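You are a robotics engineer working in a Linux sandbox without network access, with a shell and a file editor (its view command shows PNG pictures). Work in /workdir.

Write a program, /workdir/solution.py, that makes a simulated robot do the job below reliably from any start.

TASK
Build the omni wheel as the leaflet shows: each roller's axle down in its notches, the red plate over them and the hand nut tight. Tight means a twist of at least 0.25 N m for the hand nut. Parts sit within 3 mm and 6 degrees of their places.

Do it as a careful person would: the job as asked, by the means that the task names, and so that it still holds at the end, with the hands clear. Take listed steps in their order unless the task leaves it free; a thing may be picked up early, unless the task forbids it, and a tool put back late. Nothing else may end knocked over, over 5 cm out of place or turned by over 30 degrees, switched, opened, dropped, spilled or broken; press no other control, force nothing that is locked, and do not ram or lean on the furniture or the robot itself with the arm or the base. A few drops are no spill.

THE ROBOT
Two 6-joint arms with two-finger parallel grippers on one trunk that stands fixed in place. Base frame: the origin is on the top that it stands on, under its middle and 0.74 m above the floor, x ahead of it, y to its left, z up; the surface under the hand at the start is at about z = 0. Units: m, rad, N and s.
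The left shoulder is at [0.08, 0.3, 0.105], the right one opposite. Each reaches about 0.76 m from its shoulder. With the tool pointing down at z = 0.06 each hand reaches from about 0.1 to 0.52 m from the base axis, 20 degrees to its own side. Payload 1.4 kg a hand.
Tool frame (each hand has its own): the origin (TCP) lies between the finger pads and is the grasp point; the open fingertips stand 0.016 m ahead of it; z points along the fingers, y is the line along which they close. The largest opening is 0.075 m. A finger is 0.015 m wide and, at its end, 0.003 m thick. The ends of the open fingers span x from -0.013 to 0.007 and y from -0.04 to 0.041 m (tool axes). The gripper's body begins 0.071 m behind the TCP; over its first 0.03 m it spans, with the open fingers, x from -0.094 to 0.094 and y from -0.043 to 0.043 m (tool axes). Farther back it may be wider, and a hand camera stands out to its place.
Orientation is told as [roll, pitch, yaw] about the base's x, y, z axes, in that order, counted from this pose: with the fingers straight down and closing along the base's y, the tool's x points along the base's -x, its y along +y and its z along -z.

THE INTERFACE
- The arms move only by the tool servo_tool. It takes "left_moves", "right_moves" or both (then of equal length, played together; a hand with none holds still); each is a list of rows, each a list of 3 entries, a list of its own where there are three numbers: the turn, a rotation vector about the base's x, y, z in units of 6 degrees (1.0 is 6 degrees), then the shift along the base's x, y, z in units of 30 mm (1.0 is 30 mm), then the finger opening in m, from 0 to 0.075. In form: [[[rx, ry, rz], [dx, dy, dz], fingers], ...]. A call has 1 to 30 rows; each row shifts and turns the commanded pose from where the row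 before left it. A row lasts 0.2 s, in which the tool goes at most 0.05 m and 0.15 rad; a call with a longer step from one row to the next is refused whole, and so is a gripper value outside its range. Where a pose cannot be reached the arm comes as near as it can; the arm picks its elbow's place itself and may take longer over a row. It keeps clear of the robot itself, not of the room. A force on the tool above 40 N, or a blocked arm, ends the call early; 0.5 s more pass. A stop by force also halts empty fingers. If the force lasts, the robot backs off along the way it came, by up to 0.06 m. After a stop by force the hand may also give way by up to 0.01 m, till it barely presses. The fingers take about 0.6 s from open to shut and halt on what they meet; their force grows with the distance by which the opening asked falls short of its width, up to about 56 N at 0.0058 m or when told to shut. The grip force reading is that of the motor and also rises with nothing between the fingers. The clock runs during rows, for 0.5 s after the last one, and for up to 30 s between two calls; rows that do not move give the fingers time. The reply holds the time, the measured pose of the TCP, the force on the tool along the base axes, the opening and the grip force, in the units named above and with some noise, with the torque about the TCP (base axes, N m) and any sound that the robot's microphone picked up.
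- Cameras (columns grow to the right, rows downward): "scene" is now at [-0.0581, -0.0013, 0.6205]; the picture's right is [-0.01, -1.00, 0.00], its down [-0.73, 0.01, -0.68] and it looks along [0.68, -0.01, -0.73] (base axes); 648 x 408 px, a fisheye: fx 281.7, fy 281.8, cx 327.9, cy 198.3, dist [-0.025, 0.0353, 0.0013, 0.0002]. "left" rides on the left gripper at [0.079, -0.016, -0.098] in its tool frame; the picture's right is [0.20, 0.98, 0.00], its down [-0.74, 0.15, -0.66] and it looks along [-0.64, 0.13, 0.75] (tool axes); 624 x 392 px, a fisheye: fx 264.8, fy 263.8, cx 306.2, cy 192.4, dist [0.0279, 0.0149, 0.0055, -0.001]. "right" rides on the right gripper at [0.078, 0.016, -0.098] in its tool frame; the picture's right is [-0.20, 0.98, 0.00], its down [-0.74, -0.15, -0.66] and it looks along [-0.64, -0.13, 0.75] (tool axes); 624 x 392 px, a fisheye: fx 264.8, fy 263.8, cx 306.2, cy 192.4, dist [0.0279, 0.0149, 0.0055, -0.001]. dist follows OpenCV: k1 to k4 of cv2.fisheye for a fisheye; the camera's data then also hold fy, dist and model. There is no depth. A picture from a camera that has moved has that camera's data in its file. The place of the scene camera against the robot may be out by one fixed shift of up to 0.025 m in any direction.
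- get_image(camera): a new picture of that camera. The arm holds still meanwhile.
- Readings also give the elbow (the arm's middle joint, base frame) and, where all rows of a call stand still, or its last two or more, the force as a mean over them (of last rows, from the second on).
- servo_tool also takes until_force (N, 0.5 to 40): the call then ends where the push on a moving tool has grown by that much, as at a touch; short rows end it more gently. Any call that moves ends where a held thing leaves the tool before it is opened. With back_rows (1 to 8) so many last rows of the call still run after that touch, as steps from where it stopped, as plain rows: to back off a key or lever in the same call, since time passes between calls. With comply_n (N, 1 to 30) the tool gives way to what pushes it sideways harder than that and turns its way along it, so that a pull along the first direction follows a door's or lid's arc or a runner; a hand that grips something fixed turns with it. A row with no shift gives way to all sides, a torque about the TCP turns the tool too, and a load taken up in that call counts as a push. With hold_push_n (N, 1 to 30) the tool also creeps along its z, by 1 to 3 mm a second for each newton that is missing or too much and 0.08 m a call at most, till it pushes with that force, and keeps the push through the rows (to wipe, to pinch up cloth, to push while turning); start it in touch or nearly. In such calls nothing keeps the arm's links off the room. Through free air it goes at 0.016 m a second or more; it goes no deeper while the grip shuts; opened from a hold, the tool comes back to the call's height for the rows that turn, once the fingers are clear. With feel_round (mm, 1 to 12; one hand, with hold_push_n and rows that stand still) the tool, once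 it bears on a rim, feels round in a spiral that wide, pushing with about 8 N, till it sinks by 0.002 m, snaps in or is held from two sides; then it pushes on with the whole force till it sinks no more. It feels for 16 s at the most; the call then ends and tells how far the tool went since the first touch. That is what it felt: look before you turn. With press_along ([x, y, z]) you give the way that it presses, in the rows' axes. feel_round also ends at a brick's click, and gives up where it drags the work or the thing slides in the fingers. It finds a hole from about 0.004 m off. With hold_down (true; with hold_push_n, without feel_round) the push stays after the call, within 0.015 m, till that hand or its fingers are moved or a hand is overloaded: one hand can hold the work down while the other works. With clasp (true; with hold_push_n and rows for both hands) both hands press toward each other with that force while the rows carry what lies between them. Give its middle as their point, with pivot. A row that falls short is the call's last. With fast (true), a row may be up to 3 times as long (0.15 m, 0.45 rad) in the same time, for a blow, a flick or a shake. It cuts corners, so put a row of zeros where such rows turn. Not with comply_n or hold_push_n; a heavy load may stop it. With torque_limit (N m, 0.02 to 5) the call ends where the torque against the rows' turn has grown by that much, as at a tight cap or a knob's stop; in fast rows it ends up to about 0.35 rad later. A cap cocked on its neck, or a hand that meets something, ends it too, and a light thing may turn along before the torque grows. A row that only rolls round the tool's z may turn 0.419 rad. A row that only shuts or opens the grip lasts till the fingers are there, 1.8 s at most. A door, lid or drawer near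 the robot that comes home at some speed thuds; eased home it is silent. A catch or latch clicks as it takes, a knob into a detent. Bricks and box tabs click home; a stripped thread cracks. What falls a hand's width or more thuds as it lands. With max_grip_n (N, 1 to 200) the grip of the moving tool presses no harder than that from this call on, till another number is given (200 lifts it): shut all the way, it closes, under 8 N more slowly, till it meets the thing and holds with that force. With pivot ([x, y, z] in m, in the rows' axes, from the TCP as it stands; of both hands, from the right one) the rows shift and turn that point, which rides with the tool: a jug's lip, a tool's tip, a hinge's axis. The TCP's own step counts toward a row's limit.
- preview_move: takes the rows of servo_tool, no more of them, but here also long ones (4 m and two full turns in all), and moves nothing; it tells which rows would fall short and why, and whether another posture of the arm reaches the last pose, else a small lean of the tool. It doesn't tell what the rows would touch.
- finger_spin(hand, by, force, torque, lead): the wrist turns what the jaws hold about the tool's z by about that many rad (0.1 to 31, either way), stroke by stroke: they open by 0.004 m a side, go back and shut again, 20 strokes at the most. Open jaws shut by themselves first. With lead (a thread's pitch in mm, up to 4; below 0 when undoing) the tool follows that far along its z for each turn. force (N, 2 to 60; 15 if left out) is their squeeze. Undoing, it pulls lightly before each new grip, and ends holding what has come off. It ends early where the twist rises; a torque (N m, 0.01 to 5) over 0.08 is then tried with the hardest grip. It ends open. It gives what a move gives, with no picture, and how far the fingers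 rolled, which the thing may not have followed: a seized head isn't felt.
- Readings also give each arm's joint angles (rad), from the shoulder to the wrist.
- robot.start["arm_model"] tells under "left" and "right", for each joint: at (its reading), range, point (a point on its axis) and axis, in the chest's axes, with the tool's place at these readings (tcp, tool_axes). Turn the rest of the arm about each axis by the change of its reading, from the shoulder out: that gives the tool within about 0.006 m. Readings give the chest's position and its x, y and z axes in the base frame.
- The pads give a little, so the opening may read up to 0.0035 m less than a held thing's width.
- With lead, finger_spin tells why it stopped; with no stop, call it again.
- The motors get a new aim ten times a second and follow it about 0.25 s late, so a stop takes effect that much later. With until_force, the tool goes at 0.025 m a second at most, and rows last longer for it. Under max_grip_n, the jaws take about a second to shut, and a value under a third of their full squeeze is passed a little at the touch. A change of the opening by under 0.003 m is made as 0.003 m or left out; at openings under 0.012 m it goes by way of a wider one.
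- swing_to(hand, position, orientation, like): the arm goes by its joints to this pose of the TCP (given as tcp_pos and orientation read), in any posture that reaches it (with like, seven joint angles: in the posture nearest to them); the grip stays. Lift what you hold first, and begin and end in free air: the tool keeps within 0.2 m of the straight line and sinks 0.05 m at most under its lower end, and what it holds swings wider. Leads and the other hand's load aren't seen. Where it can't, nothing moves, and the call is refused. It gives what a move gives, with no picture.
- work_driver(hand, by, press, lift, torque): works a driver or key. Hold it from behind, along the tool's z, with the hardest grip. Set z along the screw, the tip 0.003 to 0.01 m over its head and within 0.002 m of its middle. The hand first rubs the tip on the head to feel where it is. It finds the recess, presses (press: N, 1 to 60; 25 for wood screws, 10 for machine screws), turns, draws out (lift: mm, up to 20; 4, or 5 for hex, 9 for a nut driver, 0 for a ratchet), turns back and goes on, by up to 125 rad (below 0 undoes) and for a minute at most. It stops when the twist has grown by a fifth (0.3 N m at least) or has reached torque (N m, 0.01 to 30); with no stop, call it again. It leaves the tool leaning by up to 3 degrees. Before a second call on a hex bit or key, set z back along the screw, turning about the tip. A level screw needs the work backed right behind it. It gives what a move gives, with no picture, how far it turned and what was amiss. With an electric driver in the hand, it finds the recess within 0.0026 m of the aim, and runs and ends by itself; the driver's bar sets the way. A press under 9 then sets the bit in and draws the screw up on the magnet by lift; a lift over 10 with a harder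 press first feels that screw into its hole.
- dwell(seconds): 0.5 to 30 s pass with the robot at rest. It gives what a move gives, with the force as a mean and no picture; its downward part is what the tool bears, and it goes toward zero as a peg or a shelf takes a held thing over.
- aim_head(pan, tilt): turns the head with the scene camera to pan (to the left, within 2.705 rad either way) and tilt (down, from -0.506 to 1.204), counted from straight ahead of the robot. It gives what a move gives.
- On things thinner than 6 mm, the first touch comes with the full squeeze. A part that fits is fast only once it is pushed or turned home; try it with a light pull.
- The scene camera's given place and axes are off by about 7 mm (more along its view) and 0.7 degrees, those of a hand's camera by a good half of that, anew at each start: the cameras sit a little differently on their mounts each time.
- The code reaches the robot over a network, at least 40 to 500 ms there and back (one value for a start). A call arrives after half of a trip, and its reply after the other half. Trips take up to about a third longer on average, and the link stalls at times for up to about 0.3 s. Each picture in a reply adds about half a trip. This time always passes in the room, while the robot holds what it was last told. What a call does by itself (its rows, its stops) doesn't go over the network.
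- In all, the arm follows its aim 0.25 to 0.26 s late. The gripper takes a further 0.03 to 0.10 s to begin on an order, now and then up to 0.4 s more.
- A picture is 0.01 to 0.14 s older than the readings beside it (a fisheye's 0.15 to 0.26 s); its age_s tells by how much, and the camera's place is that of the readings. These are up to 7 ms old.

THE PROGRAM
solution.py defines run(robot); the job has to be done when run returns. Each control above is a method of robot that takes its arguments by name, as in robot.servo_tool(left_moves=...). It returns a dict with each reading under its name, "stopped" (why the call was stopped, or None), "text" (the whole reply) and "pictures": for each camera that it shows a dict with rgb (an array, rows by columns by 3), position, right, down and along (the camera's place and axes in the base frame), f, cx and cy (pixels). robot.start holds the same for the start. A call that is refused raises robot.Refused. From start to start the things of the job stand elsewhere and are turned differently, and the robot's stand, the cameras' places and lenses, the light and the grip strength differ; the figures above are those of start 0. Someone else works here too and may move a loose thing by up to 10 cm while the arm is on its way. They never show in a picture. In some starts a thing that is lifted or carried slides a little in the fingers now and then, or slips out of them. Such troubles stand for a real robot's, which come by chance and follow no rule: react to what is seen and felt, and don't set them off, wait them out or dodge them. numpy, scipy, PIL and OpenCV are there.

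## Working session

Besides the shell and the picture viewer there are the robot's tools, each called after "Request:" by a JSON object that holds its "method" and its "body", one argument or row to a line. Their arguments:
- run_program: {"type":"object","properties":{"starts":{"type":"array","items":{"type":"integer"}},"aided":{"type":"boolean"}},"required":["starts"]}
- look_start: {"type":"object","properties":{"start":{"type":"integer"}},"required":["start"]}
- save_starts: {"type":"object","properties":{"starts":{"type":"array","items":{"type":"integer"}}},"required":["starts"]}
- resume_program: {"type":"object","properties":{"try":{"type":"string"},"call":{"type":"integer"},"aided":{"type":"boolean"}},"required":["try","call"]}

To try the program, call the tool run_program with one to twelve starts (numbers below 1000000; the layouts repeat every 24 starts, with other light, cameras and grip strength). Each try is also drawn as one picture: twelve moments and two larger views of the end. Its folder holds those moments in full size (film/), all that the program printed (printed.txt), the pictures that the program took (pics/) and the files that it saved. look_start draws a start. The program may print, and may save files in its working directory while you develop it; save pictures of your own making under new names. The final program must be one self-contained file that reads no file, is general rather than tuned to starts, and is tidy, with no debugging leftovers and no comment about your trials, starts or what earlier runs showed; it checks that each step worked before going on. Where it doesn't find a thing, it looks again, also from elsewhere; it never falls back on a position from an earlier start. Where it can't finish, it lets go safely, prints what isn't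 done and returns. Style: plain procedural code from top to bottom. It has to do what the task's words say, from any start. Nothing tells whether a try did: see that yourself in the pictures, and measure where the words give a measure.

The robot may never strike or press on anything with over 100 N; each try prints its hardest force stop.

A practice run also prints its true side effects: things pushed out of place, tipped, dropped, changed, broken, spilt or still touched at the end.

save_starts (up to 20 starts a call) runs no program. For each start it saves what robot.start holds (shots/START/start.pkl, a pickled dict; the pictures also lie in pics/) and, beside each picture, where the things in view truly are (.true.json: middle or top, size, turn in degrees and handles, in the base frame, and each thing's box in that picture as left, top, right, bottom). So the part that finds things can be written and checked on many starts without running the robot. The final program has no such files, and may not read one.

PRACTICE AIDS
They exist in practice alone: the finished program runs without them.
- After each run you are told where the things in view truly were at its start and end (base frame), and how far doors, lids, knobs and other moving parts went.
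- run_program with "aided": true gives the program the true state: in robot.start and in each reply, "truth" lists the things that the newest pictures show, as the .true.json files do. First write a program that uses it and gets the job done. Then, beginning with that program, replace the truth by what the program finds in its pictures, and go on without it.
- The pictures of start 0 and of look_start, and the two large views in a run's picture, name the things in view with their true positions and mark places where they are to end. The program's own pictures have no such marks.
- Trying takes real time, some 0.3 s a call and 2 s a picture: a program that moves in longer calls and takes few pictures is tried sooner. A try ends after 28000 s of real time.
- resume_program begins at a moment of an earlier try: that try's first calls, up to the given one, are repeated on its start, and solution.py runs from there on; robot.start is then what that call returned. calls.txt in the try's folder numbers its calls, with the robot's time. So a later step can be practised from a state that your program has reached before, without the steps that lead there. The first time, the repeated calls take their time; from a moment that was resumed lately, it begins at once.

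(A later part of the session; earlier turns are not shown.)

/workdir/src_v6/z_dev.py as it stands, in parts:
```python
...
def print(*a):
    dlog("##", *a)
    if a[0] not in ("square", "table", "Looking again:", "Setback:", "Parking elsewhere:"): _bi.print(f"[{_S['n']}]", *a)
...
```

Request:
{"method": "run_program", "body": {
  "starts": [124,125,126,127,128,129,130,131,132,133,134,135]
}}

```text
start 124: the program ran to its end; ended at 966 s after 477 calls; force stops 0; side effects: none; picture: runs/034_start124/film.png
truly, at the start (base frame, m): omni wheel hub middle [0.385, -0.181, 0.026], turned -33.0 degrees; rubber roller middle [0.297, 0.124, 0.012], turned 119.0 degrees; rubber roller middle [0.263, -0.246, 0.012], turned 106.0 degrees; rubber roller middle [0.139, -0.206, 0.012], turned 36.0 degrees; rubber roller middle [0.252, -0.111, 0.012], turned 58.0 degrees; rubber roller middle [0.366, -0.036, 0.012], turned -64.0 degrees; rubber roller middle [0.431, -0.552, 0.012], turned -62.0 degrees; rubber roller middle [0.312, -0.418, 0.012], turned -71.0 degrees; rubber roller middle [0.548, -0.219, 0.012], turned 95.0 degrees; clamp plate middle [0.671, -0.386, 0.009], turned 169.0 degrees; hand nut middle [0.123, 0.204, 0.009], turned -68.0 degrees; roller rack middle [0.473, -0.326, 0.004], turned -45.0 degrees; leaflet middle [0.613, -0.005, 0.133], turned -42.0 degrees; roller rack middle [0.169, -0.022, 0.004], turned -45.0 degrees
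truly, at the end (base frame, m): omni wheel hub middle [0.384, -0.179, 0.026], turned -162.0 degrees; rubber roller middle [0.329, -0.198, 0.014], turned -71.0 degrees; rubber roller middle [0.41, -0.127, 0.014], turned -27.0 degrees; rubber roller middle [0.332, -0.153, 0.014], turned -116.0 degrees; rubber roller middle [0.439, -0.161, 0.014], turned -72.0 degrees; rubber roller middle [0.359, -0.231, 0.014], turned 153.0 degrees; rubber roller middle [0.367, -0.124, 0.014], turned -162.0 degrees; rubber roller middle [0.403, -0.234, 0.014], turned -162.0 degrees; rubber roller middle [0.436, -0.205, 0.014], turned -117.0 degrees; clamp plate middle [0.384, -0.179, 0.026], turned 18.0 degrees; hand nut middle [0.384, -0.179, 0.044], turned -139.0 degrees; roller rack middle [0.473, -0.326, 0.004], turned -45.0 degrees; roller rack middle [0.169, -0.022, 0.004], turned -45.0 degrees; leaflet middle [0.613, -0.005, 0.133], turned -42.0 degrees
The wheel is built; the nut took 0.43 N m.

start 125: the program ran to its end; ended at 1102 s after 473 calls; force stops 0; side effects: none; picture: runs/034_start125/film.png
truly, at the start (base frame, m): omni wheel hub middle [0.308, -0.277, 0.026], turned -56.0 degrees; rubber roller middle [0.486, -0.203, 0.012], turned -168.0 degrees; rubber roller middle [0.379, -0.119, 0.012], turned -126.0 degrees; rubber roller middle [0.115, -0.02, 0.012], turned -169.0 degrees; rubber roller middle [0.393, -0.201, 0.012], turned -96.0 degrees; rubber roller middle [0.417, -0.434, 0.012], turned -106.0 degrees; rubber roller middle [0.585, -0.278, 0.012], turned -65.0 degrees; rubber roller middle [0.777, -0.349, 0.012], turned -167.0 degrees; rubber roller middle [0.521, -0.509, 0.012], turned -134.0 degrees; clamp plate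 middle [0.626, -0.596, 0.009], turned -49.0 degrees; hand nut middle [0.261, 0.122, 0.009], turned 161.0 degrees; roller rack middle [0.508, -0.361, 0.004], turned -45.0 degrees; leaflet middle [0.626, -0.05, 0.133], turned -37.0 degrees; roller rack middle [0.204, -0.057, 0.004], turned -45.0 degrees
truly, at the end (base frame, m): omni wheel hub middle [0.311, -0.283, 0.026], turned -176.0 degrees; rubber roller middle [0.354, -0.321, 0.014], turned 49.0 degrees; rubber roller middle [0.368, -0.279, 0.014], turned 94.0 degrees; rubber roller middle [0.306, -0.225, 0.014], turned 4.0 degrees; rubber roller middle [0.272, -0.326, 0.014], turned 139.0 degrees; rubber roller middle [0.253, -0.287, 0.014], turned 94.0 degrees; rubber roller middle [0.314, -0.341, 0.014], turned -176.0 degrees; rubber roller middle [0.348, -0.24, 0.014], turned 139.0 degrees; rubber roller middle [0.267, -0.245, 0.014], turned 49.0 degrees; clamp plate middle [0.311, -0.283, 0.026], turned -176.0 degrees; hand nut middle [0.311, -0.283, 0.044], turned 160.0 degrees; roller rack middle [0.204, -0.057, 0.004], turned -45.0 degrees; roller rack middle [0.508, -0.361, 0.004], turned -45.0 degrees; leaflet middle [0.626, -0.05, 0.133], turned -37.0 degrees
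The wheel is built; the nut took 0.43 N m.

start 126: the program ran to its end; ended at 1103 s after 588 calls; force stops 0; side effects: none; picture: runs/034_start126/film.png
truly, at the start (base frame, m): omni wheel hub middle [0.365, -0.12, 0.026], turned -45.0 degrees; rubber roller middle [0.184, -0.134, 0.012], turned 27.0 degrees; rubber roller middle [0.296, -0.027, 0.012], turned 17.0 degrees; rubber roller middle [-0.014, 0.216, 0.012], turned 99.0 degrees; rubber roller middle [0.105, 0.069, 0.012], turned 173.0 degrees; rubber roller middle [0.441, -0.225, 0.012], turned -99.0 degrees; rubber roller middle [0.595, -0.332, 0.012], turned 6.0 degrees; rubber roller middle [0.301, -0.331, 0.012], turned -146.0 degrees; rubber roller middle [0.233, -0.184, 0.012], turned -117.0 degrees; clamp plate middle [0.674, -0.438, 0.009], turned 121.0 degrees; hand nut middle [0.224, 0.155, 0.009], turned 124.0 degrees; roller rack middle [0.473, -0.326, 0.004], turned -45.0 degrees; leaflet middle [0.531, 0.063, 0.133], turned -34.0 degrees; roller rack middle [0.169, -0.022, 0.004], turned -45.0 degrees
truly, at the end (base frame, m): omni wheel hub middle [0.37, -0.127, 0.026], turned -143.0 degrees; rubber roller middle [0.335, -0.08, 0.014], turned -144.0 degrees; rubber roller middle [0.427, -0.135, 0.014], turned -98.0 degrees; rubber roller middle [0.417, -0.092, 0.014], turned 126.0 degrees; rubber roller middle [0.405, -0.173, 0.014], turned 37.0 degrees; rubber roller middle [0.362, -0.184, 0.014], turned 171.0 degrees; rubber roller middle [0.313, -0.118, 0.014], turned -98.0 degrees; rubber roller middle [0.324, -0.161, 0.014], turned 126.0 degrees; rubber roller middle [0.379, -0.069, 0.014], turned 171.0 degrees; clamp plate middle [0.37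, -0.127, 0.026], turned 37.0 degrees; hand nut middle [0.37, -0.127, 0.044], turned 80.0 degrees; roller rack middle [0.473, -0.326, 0.004], turned -45.0 degrees; roller rack middle [0.169, -0.022, 0.004], turned -45.0 degrees; leaflet middle [0.531, 0.063, 0.133], turned -34.0 degrees
Setback: the left arm fell short by 18 mm
Setback: the fingers missed the roller
Setback: the fingers missed the roller
The wheel is built; the nut took 0.43 N m.

start 127: the program ran to its end; ended at 1038 s after 484 calls; force stops 0; side effects: none; picture: runs/034_start127/film.png
truly, at the start (base frame, m): omni wheel hub middle [0.312, -0.253, 0.026], turned 136.0 degrees; rubber roller middle [0.112, -0.081, 0.017], turned -133.0 degrees; rubber roller middle [0.197, -0.031, 0.012], turned -19.0 degrees; rubber roller middle [0.256, -0.392, 0.012], turned -57.0 degrees; rubber roller middle [0.282, -0.125, 0.012], turned 61.0 degrees; rubber roller middle [0.553, -0.437, 0.012], turned -159.0 degrees; rubber roller middle [0.184, -0.488, 0.012], turned -19.0 degrees; rubber roller middle [0.49, -0.309, 0.012], turned 32.0 degrees; rubber roller middle [0.601, -0.536, 0.012], turned 13.0 degrees; clamp plate middle [0.453, -0.58, 0.009], turned 125.0 degrees; hand nut middle [0.15, -0.256, 0.009], turned 84.0 degrees; leaflet middle [0.363, -0.004, 0.133], turned -45.0 degrees; roller rack middle [0.402, -0.397, 0.004], turned -45.0 degrees; roller rack middle [0.098, -0.093, 0.004], turned -45.0 degrees
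truly, at the end (base frame, m): omni wheel hub middle [0.315, -0.254, 0.026], turned -22.0 degrees; rubber roller middle [0.292, -0.201, 0.014], turned 23.0 degrees; rubber roller middle [0.368, -0.232, 0.014], turned 113.0 degrees; rubber roller middle [0.336, -0.2, 0.014], turned 158.0 degrees; rubber roller middle [0.368, -0.276, 0.014], turned -112.0 degrees; rubber roller middle [0.261, -0.277, 0.014], turned 113.0 degrees; rubber roller middle [0.293, -0.308, 0.014], turned 158.0 degrees; rubber roller middle [0.26, -0.233, 0.014], turned -112.0 degrees; rubber roller middle [0.337, -0.307, 0.014], turned -157.0 degrees; clamp plate middle [0.315, -0.254, 0.026], turned 68.0 degrees; hand nut middle [0.315, -0.254, 0.044], turned 60.0 degrees; roller rack middle [0.402, -0.397, 0.004], turned -45.0 degrees; leaflet middle [0.363, -0.004, 0.133], turned -45.0 degrees; roller rack middle [0.098, -0.092, 0.004], turned -45.0 degrees
Setback: the right arm was stopped: stopped in row 10 (right hand): the held thing left the tool; the commanded pose is now the measured one
The wheel is built; the nut took 0.45 N m.

start 128: the program ran to its end; ended at 952 s after 436 calls; force stops 0; side effects: none; picture: runs/034_start128/film.png
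truly, at the start (base frame, m): omni wheel hub middle [0.335, -0.166, 0.026], turned 85.0 degrees; rubber roller middle [0.147, -0.061, 0.012], turned 4.0 degrees; rubber roller middle [0.359, 0.165, 0.012], turned 117.0 degrees; rubber roller middle [0.349, -0.271, 0.012], turned -12.0 degrees; rubber roller middle [0.359, -0.04, 0.012], turned 38.0 degrees; rubber roller middle [0.196, -0.303, 0.012], turned -163.0 degrees; rubber roller middle [0.091, -0.496, 0.012], turned -56.0 degrees; rubber roller middle [0.213, -0.2, 0.012], turned -87.0 degrees; rubber roller middle [0.416, -0.439, 0.012], turned 26.0 degrees; clamp plate middle [0.194, -0.599, 0.009], turned 178.0 degrees; hand nut middle [0.376, 0.088, 0.009], turned -30.0 degrees; roller rack middle [0.246, -0.425, 0.004], turned -66.0 degrees; leaflet middle [0.555, -0.116, 0.133], turned -79.0 degrees; roller rack middle [0.254, 0.015, 0.004], turned -90.0 degrees
truly, at the end (base frame, m): omni wheel hub middle [0.333, -0.167, 0.026], turned -33.0 degrees; rubber roller middle [0.321, -0.111, 0.014], turned -169.0 degrees; rubber roller middle [0.382, -0.198, 0.014], turned -123.0 degrees; rubber roller middle [0.285, -0.136, 0.014], turned -123.0 degrees; rubber roller middle [0.39, -0.155, 0.014], turned -78.0 degrees; rubber roller middle [0.345, -0.224, 0.014], turned 12.0 degrees; rubber roller middle [0.302, -0.216, 0.014], turned -33.0 degrees; rubber roller middle [0.365, -0.119, 0.014], turned 147.0 degrees; rubber roller middle [0.277, -0.179, 0.014], turned -78.0 degrees; clamp plate middle [0.333, -0.167, 0.026], turned 147.0 degrees; hand nut middle [0.333, -0.167, 0.044], turned 179.0 degrees; roller rack middle [0.246, -0.425, 0.004], turned -66.0 degrees; leaflet middle [0.555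, -0.116, 0.133], turned -79.0 degrees; roller rack middle [0.254, 0.015, 0.004], turned -90.0 degrees
The wheel is built; the nut took 0.48 N m.

start 129: the program ran to its end; ended at 808 s after 410 calls; force stops 0; side effects: none; picture: runs/034_start129/film.png
truly, at the start (base frame, m): omni wheel hub middle [0.269, -0.307, 0.026], turned -83.0 degrees; rubber roller middle [0.273, -0.015, 0.012], turned -7.0 degrees; rubber roller middle [0.338, -0.182, 0.012], turned 147.0 degrees; rubber roller middle [0.188, -0.079, 0.017], turned 35.0 degrees; rubber roller middle [0.43, -0.206, 0.012], turned -118.0 degrees; rubber roller middle [0.579, -0.24, 0.012], turned -61.0 degrees; rubber roller middle [0.473, -0.112, 0.012], turned -36.0 degrees; rubber roller middle [0.509, -0.182, 0.012], turned 42.0 degrees; rubber roller middle [0.403, -0.43, 0.012], turned -125.0 degrees; clamp plate middle [0.628, -0.536, 0.009], turned 87.0 degrees; hand nut middle [0.127, 0.089, 0.009], turned 154.0 degrees; roller rack middle [0.508, -0.361, 0.004], turned -45.0 degrees; leaflet middle [0.548, 0.057, 0.133], turned -33.0 degrees; roller rack middle [0.158, -0.073, 0.004], turned -16.0 degrees
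truly, at the end (base frame, m): omni wheel hub middle [0.268, -0.305, 0.026], turned 178.0 degrees; rubber roller middle [0.325, -0.307, 0.014], turned -92.0 degrees; rubber roller middle [0.307, -0.347, 0.014], turned 43.0 degrees; rubber roller middle [0.27, -0.247, 0.014], turned 177.0 degrees; rubber roller middle [0.225, -0.344, 0.014], turned 132.0 degrees; rubber roller middle [0.311, -0.266, 0.014], turned 132.0 degrees; rubber roller middle [0.229, -0.262, 0.014], turned -138.0 degrees; rubber roller middle [0.21, -0.303, 0.014], turned -93.0 degrees; rubber roller middle [0.266, -0.362, 0.014], turned 178.0 degrees; clamp plate middle [0.268, -0.305, 0.026], turned -2.0 degrees; hand nut middle [0.268, -0.305, 0.044], turned 52.0 degrees; roller rack middle [0.508, -0.361, 0.004], turned -45.0 degrees; roller rack middle [0.158, -0.073, 0.004], turned -16.0 degrees; leaflet middle [0.548, 0.057, 0.133], turned -33.0 degrees
The wheel is built; the nut took 0.51 N m.

start 130: the program ran to its end; ended at 963 s after 429 calls; force stops 0; side effects: none; picture: runs/034_start130/film.png
truly, at the start (base frame, m): omni wheel hub middle [0.386, -0.14, 0.026], turned 151.0 degrees; rubber roller middle [0.162, -0.215, 0.012], turned 59.0 degrees; rubber roller middle [0.217, -0.231, 0.012], turned -131.0 degrees; rubber roller middle [0.281, 0.188, 0.012], turned -130.0 degrees; rubber roller middle [0.317, -0.033, 0.012], turned -175.0 degrees; rubber roller middle [0.332, -0.285, 0.012], turned -104.0 degrees; rubber roller middle [0.291, -0.389, 0.012], turned -110.0 degrees; rubber roller middle [0.547, -0.204, 0.012], turned 129.0 degrees; rubber roller middle [0.458, -0.378, 0.017], turned 44.0 degrees; clamp plate middle [0.607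, -0.409, 0.009], turned -134.0 degrees; hand nut middle [0.202, 0.116, 0.009], turned 60.0 degrees; roller rack middle [0.473, -0.326, 0.004], turned -45.0 degrees; leaflet middle [0.552, 0.059, 0.133], turned -35.0 degrees; roller rack middle [0.169, -0.022, 0.004], turned -45.0 degrees
truly, at the end (base frame, m): omni wheel hub middle [0.388, -0.147, 0.026], turned -65.0 degrees; rubber roller middle [0.412, -0.2, 0.014], turned -155.0 degrees; rubber roller middle [0.409, -0.092, 0.014], turned -20.0 degrees; rubber roller middle [0.441, -0.123, 0.014], turned -66.0 degrees; rubber roller middle [0.368, -0.201, 0.014], turned -20.0 degrees; rubber roller middle [0.364, -0.094, 0.014], turned 24.0 degrees; rubber roller middle [0.442, -0.167, 0.014], turned 70.0 degrees; rubber roller middle [0.335, -0.171, 0.014], turned -65.0 degrees; rubber roller middle [0.334, -0.127, 0.014], turned -110.0 degrees; clamp plate middle [0.388, -0.147, 0.026], turned 25.0 degrees; hand nut middle [0.388, -0.147, 0.044], turned -162.0 degrees; roller rack middle [0.473, -0.326, 0.004], turned -45.0 degrees; roller rack middle [0.169, -0.022, 0.004], turned -45.0 degrees; leaflet middle [0.552, 0.059, 0.133], turned -35.0 degrees
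The wheel is built; the nut took 0.41 N m.

start 131: the program ran to its end; ended at 1026 s after 506 calls; force stops 0; side effects: none; picture: runs/034_start131/film.png
truly, at the start (base frame, m): omni wheel hub middle [0.325, -0.243, 0.026], turned -56.0 degrees; rubber roller middle [0.092, 0.089, 0.012], turned 169.0 degrees; rubber roller middle [0.292, -0.057, 0.012], turned 2.0 degrees; rubber roller middle [0.226, 0.101, 0.012], turned 82.0 degrees; rubber roller middle [0.271, -0.122, 0.012], turned -26.0 degrees; rubber roller middle [0.213, -0.278, 0.012], turned 140.0 degrees; rubber roller middle [0.379, -0.354, 0.012], turned -155.0 degrees; rubber roller middle [0.419, -0.235, 0.012], turned -103.0 degrees; rubber roller middle [0.561, -0.483, 0.012], turned -107.0 degrees; clamp plate middle [0.687, -0.568, 0.009], turned 24.0 degrees; hand nut middle [0.237, 0.002, 0.009], turned 114.0 degrees; roller rack middle [0.491, -0.316, 0.004], turned -49.0 degrees; leaflet middle [0.505, -0.03, 0.133], turned -50.0 degrees; roller rack middle [0.169, -0.093, 0.004], turned -45.0 degrees
truly, at the end (base frame, m): omni wheel hub middle [0.338, -0.273, 0.026], turned 167.0 degrees; rubber roller middle [0.325, -0.33, 0.014], turned -13.0 degrees; rubber roller middle [0.394, -0.286, 0.014], turned -103.0 degrees; rubber roller middle [0.306, -0.224, 0.014], turned -148.0 degrees; rubber roller middle [0.368, -0.323, 0.014], turned -148.0 degrees; rubber roller middle [0.35, -0.217, 0.014], turned -13.0 degrees; rubber roller middle [0.281, -0.26, 0.014], turned 77.0 degrees; rubber roller middle [0.288, -0.305, 0.014], turned 122.0 degrees; rubber roller middle [0.386, -0.243, 0.014], turned 122.0 degrees; clamp plate middle [0.338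, -0.274, 0.026], turned -103.0 degrees; hand nut middle [0.338, -0.273, 0.044], turned 77.0 degrees; roller rack middle [0.491, -0.316, 0.004], turned -49.0 degrees; roller rack middle [0.169, -0.093, 0.004], turned -45.0 degrees
Setback: the roller doesn't go down into its notches
The wheel is built; the nut took 0.45 N m.

start 132: the program ran to its end; ended at 843 s after 431 calls; force stops 0; side effects: none; picture: runs/034_start132/film.png
truly, at the start (base frame, m): omni wheel hub middle [0.27, -0.339, 0.026], turned 52.0 degrees; rubber roller middle [0.211, 0.021, 0.012], turned 95.0 degrees; rubber roller middle [0.149, -0.24, 0.012], turned -97.0 degrees; rubber roller middle [0.447, -0.224, 0.012], turned -172.0 degrees; rubber roller middle [0.36, -0.185, 0.012], turned -141.0 degrees; rubber roller middle [0.305, -0.215, 0.012], turned 46.0 degrees; rubber roller middle [0.594, -0.282, 0.012], turned 8.0 degrees; rubber roller middle [0.493, -0.506, 0.012], turned -174.0 degrees; rubber roller middle [0.48, -0.405, 0.017], turned 178.0 degrees; clamp plate middle [0.61, -0.584, 0.009], turned 32.0 degrees; hand nut middle [0.092, 0.048, 0.009], turned -106.0 degrees; leaflet middle [0.496, 0.004, 0.133], turned -56.0 degrees; roller rack middle [0.473, -0.397, 0.004], turned -45.0 degrees; roller rack middle [0.169, -0.093, 0.004], turned -45.0 degrees
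truly, at the end (base frame, m): omni wheel hub middle [0.269, -0.335, 0.026], turned -45.0 degrees; rubber roller middle [0.228, -0.376, 0.014], turned -45.0 degrees; rubber roller middle [0.309, -0.293, 0.014], turned 135.0 degrees; rubber roller middle [0.327, -0.334, 0.014], turned 90.0 degrees; rubber roller middle [0.31, -0.375, 0.014], turned 45.0 degrees; rubber roller middle [0.21, -0.335, 0.014], turned -90.0 degrees; rubber roller middle [0.227, -0.294, 0.014], turned -135.0 degrees; rubber roller middle [0.269, -0.393, 0.014], turned 0.0 degrees; rubber roller middle [0.268, -0.277, 0.014], turned 0.0 degrees; clamp plate middle [0.269, -0.335, 0.026], turned -45.0 degrees; hand nut middle [0.269, -0.335, 0.044], turned 163.0 degrees; roller rack middle [0.169, -0.093, 0.004], turned -45.0 degrees; roller rack middle [0.472, -0.396, 0.004], turned -45.0 degrees; leaflet middle [0.496, 0.004, 0.133], turned -56.0 degrees
The wheel is built; the nut took 0.42 N m.

start 133: the program ran to its end; ended at 949 s after 442 calls; force stops 0; side effects: none; picture: runs/034_start133/film.png
truly, at the start (base frame, m): omni wheel hub middle [0.188, -0.052, 0.026], turned 31.0 degrees; rubber roller middle [0.438, 0.279, 0.012], turned -174.0 degrees; rubber roller middle [0.35, 0.048, 0.012], turned -6.0 degrees; rubber roller middle [0.27, 0.434, 0.012], turned 167.0 degrees; rubber roller middle [0.056, 0.09, 0.012], turned 126.0 degrees; rubber roller middle [0.228, -0.32, 0.012], turned 120.0 degrees; rubber roller middle [0.365, -0.122, 0.012], turned 91.0 degrees; rubber roller middle [0.331, -0.059, 0.012], turned 130.0 degrees; rubber roller middle [0.395, -0.286, 0.012], turned 105.0 degrees; clamp plate middle [0.364, -0.422, 0.009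], turned 73.0 degrees; hand nut middle [0.445, 0.408, 0.009], turned 129.0 degrees; roller rack middle [0.342, 0.18, 0.004], turned -111.0 degrees; roller rack middle [0.254, -0.215, 0.004], turned -90.0 degrees; leaflet middle [0.567, -0.005, 0.133], turned -83.0 degrees
truly, at the end (base frame, m): omni wheel hub middle [0.182, -0.053, 0.026], turned -125.0 degrees; rubber roller middle [0.215, -0.005, 0.014], turned 145.0 degrees; rubber roller middle [0.124, -0.063, 0.014], turned -80.0 degrees; rubber roller middle [0.229, -0.086, 0.014], turned -125.0 degrees; rubber roller middle [0.239, -0.043, 0.014], turned -80.0 degrees; rubber roller middle [0.134, -0.019, 0.014], turned 55.0 degrees; rubber roller middle [0.148, -0.1, 0.014], turned -35.0 degrees; rubber roller middle [0.192, -0.11, 0.014], turned 10.0 degrees; rubber roller middle [0.172, 0.005, 0.014], turned 9.0 degrees; clamp plate middle [0.182, -0.053, 0.026], turned 55.0 degrees; hand nut middle [0.182, -0.053, 0.044], turned 55.0 degrees; roller rack middle [0.254, -0.215, 0.004], turned -90.0 degrees; leaflet middle [0.567, -0.005, 0.133], turned -83.0 degrees; roller rack middle [0.342, 0.18, 0.004], turned -111.0 degrees
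The wheel is built; the nut took 0.48 N m.

start 134: the program ran to its end; ended at 1080 s after 468 calls; force stops 0; side effects: none; picture: runs/034_start134/film.png
truly, at the start (base frame, m): omni wheel hub middle [0.314, -0.2, 0.026], turned 140.0 degrees; rubber roller middle [0.22, 0.143, 0.012], turned -160.0 degrees; rubber roller middle [0.42, -0.042, 0.012], turned 180.0 degrees; rubber roller middle [0.359, -0.06, 0.012], turned -46.0 degrees; rubber roller middle [0.264, -0.094, 0.012], turned -81.0 degrees; rubber roller middle [0.412, -0.146, 0.012], turned 31.0 degrees; rubber roller middle [0.545, -0.242, 0.012], turned 149.0 degrees; rubber roller middle [0.184, -0.299, 0.012], turned -178.0 degrees; rubber roller middle [0.634, -0.3, 0.012], turned -58.0 degrees; clamp plate middle [0.573, -0.468, 0.009], turned 30.0 degrees; hand nut middle [0.178, -0.162, 0.009], turned 4.0 degrees; roller rack middle [0.473, -0.326, 0.004], turned -45.0 degrees; leaflet middle [0.559, 0.055, 0.133], turned -44.0 degrees; roller rack middle [0.169, -0.022, 0.004], turned -45.0 degrees
truly, at the end (base frame, m): omni wheel hub middle [0.302, -0.206, 0.026], turned -51.0 degrees; rubber roller middle [0.296, -0.264, 0.014], turned -6.0 degrees; rubber roller middle [0.338, -0.251, 0.014], turned 39.0 degrees; rubber roller middle [0.257, -0.243, 0.014], turned 129.0 degrees; rubber roller middle [0.359, -0.212, 0.014], turned 84.0 degrees; rubber roller middle [0.308, -0.149, 0.014], turned 174.0 degrees; rubber roller middle [0.266, -0.161, 0.014], turned 39.0 degrees; rubber roller middle [0.347, -0.17, 0.014], turned -51.0 degrees; rubber roller middle [0.244, -0.2, 0.014], turned 83.0 degrees; clamp plate middle [0.302, -0.206, 0.026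], turned -141.0 degrees; hand nut middle [0.302, -0.206, 0.044], turned -85.0 degrees; roller rack middle [0.473, -0.326, 0.004], turned -45.0 degrees; roller rack middle [0.169, -0.022, 0.004], turned -45.0 degrees; leaflet middle [0.559, 0.055, 0.133], turned -44.0 degrees
The wheel is built; the nut took 0.42 N m.

start 135: the program ran to its end; ended at 1429 s after 1240 calls; force stops 0; side effects: none; picture: runs/034_start135/film.png
truly, at the start (base frame, m): omni wheel hub middle [0.39, -0.188, 0.026], turned -17.0 degrees; rubber roller middle [0.297, 0.063, 0.012], turned -20.0 degrees; rubber roller middle [0.043, 0.073, 0.012], turned -9.0 degrees; rubber roller middle [0.126, 0.058, 0.012], turned -103.0 degrees; rubber roller middle [0.076, -0.097, 0.012], turned 128.0 degrees; rubber roller middle [0.222, -0.122, 0.012], turned 154.0 degrees; rubber roller middle [0.586, -0.248, 0.012], turned -12.0 degrees; rubber roller middle [0.413, -0.436, 0.012], turned 115.0 degrees; rubber roller middle [0.297, -0.32, 0.012], turned -123.0 degrees; clamp plate middle [0.691, -0.394, 0.009], turned -109.0 degrees; hand nut middle [0.308, -0.02, 0.009], turned 106.0 degrees; roller rack middle [0.473, -0.326, 0.004], turned -45.0 degrees; leaflet middle [0.6, -0.019, 0.133], turned -51.0 degrees; roller rack middle [0.169, -0.022, 0.004], turned -45.0 degrees
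truly, at the end (base frame, m): omni wheel hub middle [0.39, -0.187, 0.026], turned -18.0 degrees; rubber roller middle [0.441, -0.161, 0.014], turned -63.0 degrees; rubber roller middle [0.363, -0.136, 0.014], turned -153.0 degrees; rubber roller middle [0.416, -0.239, 0.014], turned 27.0 degrees; rubber roller middle [0.335, -0.17, 0.014], turned 73.0 degrees; rubber roller middle [0.372, -0.242, 0.014], turned -17.0 degrees; rubber roller middle [0.408, -0.132, 0.014], turned 162.0 degrees; rubber roller middle [0.338, -0.214, 0.014], turned -63.0 degrees; clamp plate middle [0.691, -0.394, 0.009], turned -109.0 degrees; hand nut middle [0.308, -0.02, 0.009], turned 106.0 degrees; roller rack middle [0.473, -0.326, 0.004], turned -45.0 degrees; roller rack middle [0.169, -0.022, 0.004], turned -45.0 degrees; leaflet middle [0.6, -0.019, 0.133], turned -51.0 degrees
Setback: the roller is not where it was last seen
Setback: the roller is not where it was last seen
Setback: the roller is not where it was last seen
Setback: the left arm fell short by 74 mm
Setback: the left arm fell short by 65 mm
Setback: the left hand can't get at the roller
Setback: the roller is not where it was last seen
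Setback: the roller is not where it was last seen
Setback: the roller is not where it was last seen
Setback: the roller is not where it was last seen
Setback: the roller is not where it was last seen
Setback: the roller is not where it was last seen
Setback: the roller is not where it was last seen
Setback: the roller is not where it was last seen
Setback: the roller is not where it was last seen
Setback: the roller is not where it was last seen
Setback: the roller is not where it was last seen
Setback: the roller is not where it was last seen
Setback: the roller is not where it was last seen
Setback: the roller is not where it was last seen
Not done: 7 of 8 rollers are seated, the plate is not on and the hand nut is not tight.
```

View /workdir/runs/034_start135/film.png

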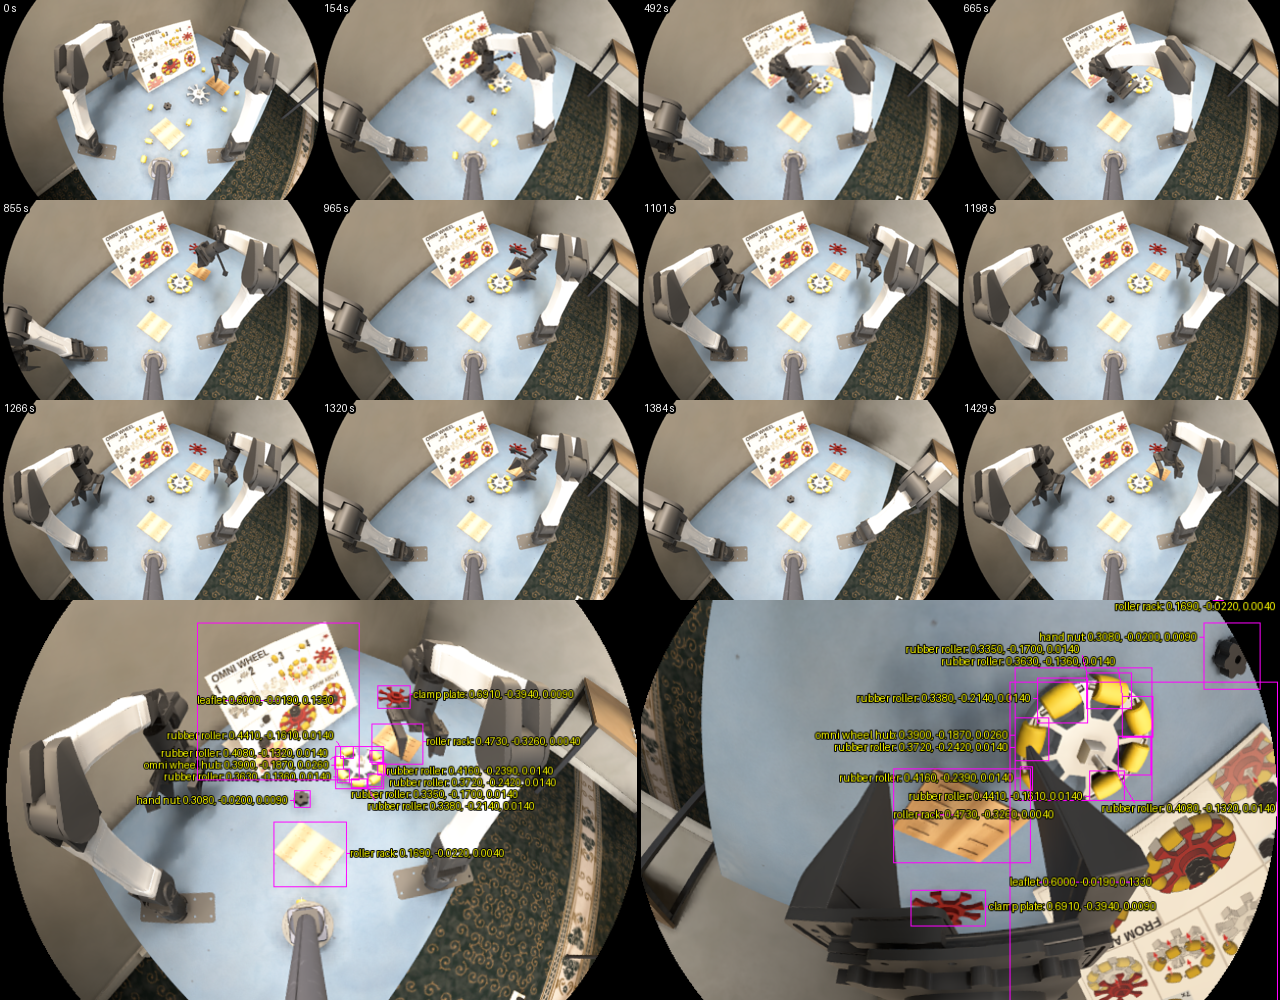

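```bash
cd /workdir; cat > dev/piclist.py <<'E'
import sys,glob,json
run,a,b=sys.argv[1],int(sys.argv[2]),int(sys.argv[3])
for f in sorted(glob.glob(f'/workdir/runs/{run}/pics/*.json'),key=lambda f:int(f.split('/')[-1].split('_')[0])):
    n=f.split('/')[-1][:-5]
    if a<=int(n.split('_')[0])<=b:
        d=json.load(open(f));print(n.replace('_right','R').replace('_scene','S').replace('_left','L')+('' if 'scene' in n else '%d,%d'%tuple(round(100*x) for x in d['position'][:2])),end=' ')
print()
E
python dev/piclist.py 034_start135 150 520
```

```text
150R33,-10 152R33,-9 155R33,-9 159R33,-9 160S 167R12,-18 172R11,-18 176R12,-18 178R32,-27 181R32,-27 183R32,-27 187R31,-27 188S 190R40,-25 192S 195R38,-12 199R35,-16 200S 202R46,-20 204R47,-21 209R46,-21 211R27,-19 213R26,-19 215R26,-19 219R25,-19 220S 222R42,-24 224S 227R38,-12 230R35,-16 231R35,-16 232S 238R-6,12 248R-5,5 249S 251R37,-20 253S 256R37,-13 259R35,-16 260S 262L-1,45 263L-1,45 266R-2,-47 267S 269L18,28 271R24,-35 272S 288L-2,7 292L-2,9 305S 309R40,-12 313R35,-16 314S 345L13,16 346L13,16 349S 353R40,-12 357R35,-16 358R35,-16 359S 384L-1,44 385L-1,44 388R-2,-47 389S 392R42,-27 394S 397R40,-12 400R34,-16 401S 426L-1,45 429R-2,-47 430S 456L22,26 458R23,-35 459S 461R35,-29 463S 466R38,-12 469R35,-16 470S 495L-1,45 496L-1,45 499R-2,-47 500S 
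```

```bash
cd /workdir && ls && cmp solution.py sol_clean_033.py && echo same && wc -l solution.py && ls -d */ | head -30
```

```text
__pycache__
build.sh
clean.sh
dev
pics
runs
shots
sol_clean_030.py
sol_clean_033.py
solution.py
src
src_v1
src_v2
src_v3
src_v4
src_v5
src_v6
start0
same
1580 solution.py
__pycache__/
dev/
pics/
runs/
shots/
src/
src_v1/
src_v2/
src_v3/
src_v4/
src_v5/
src_v6/
start0/
```

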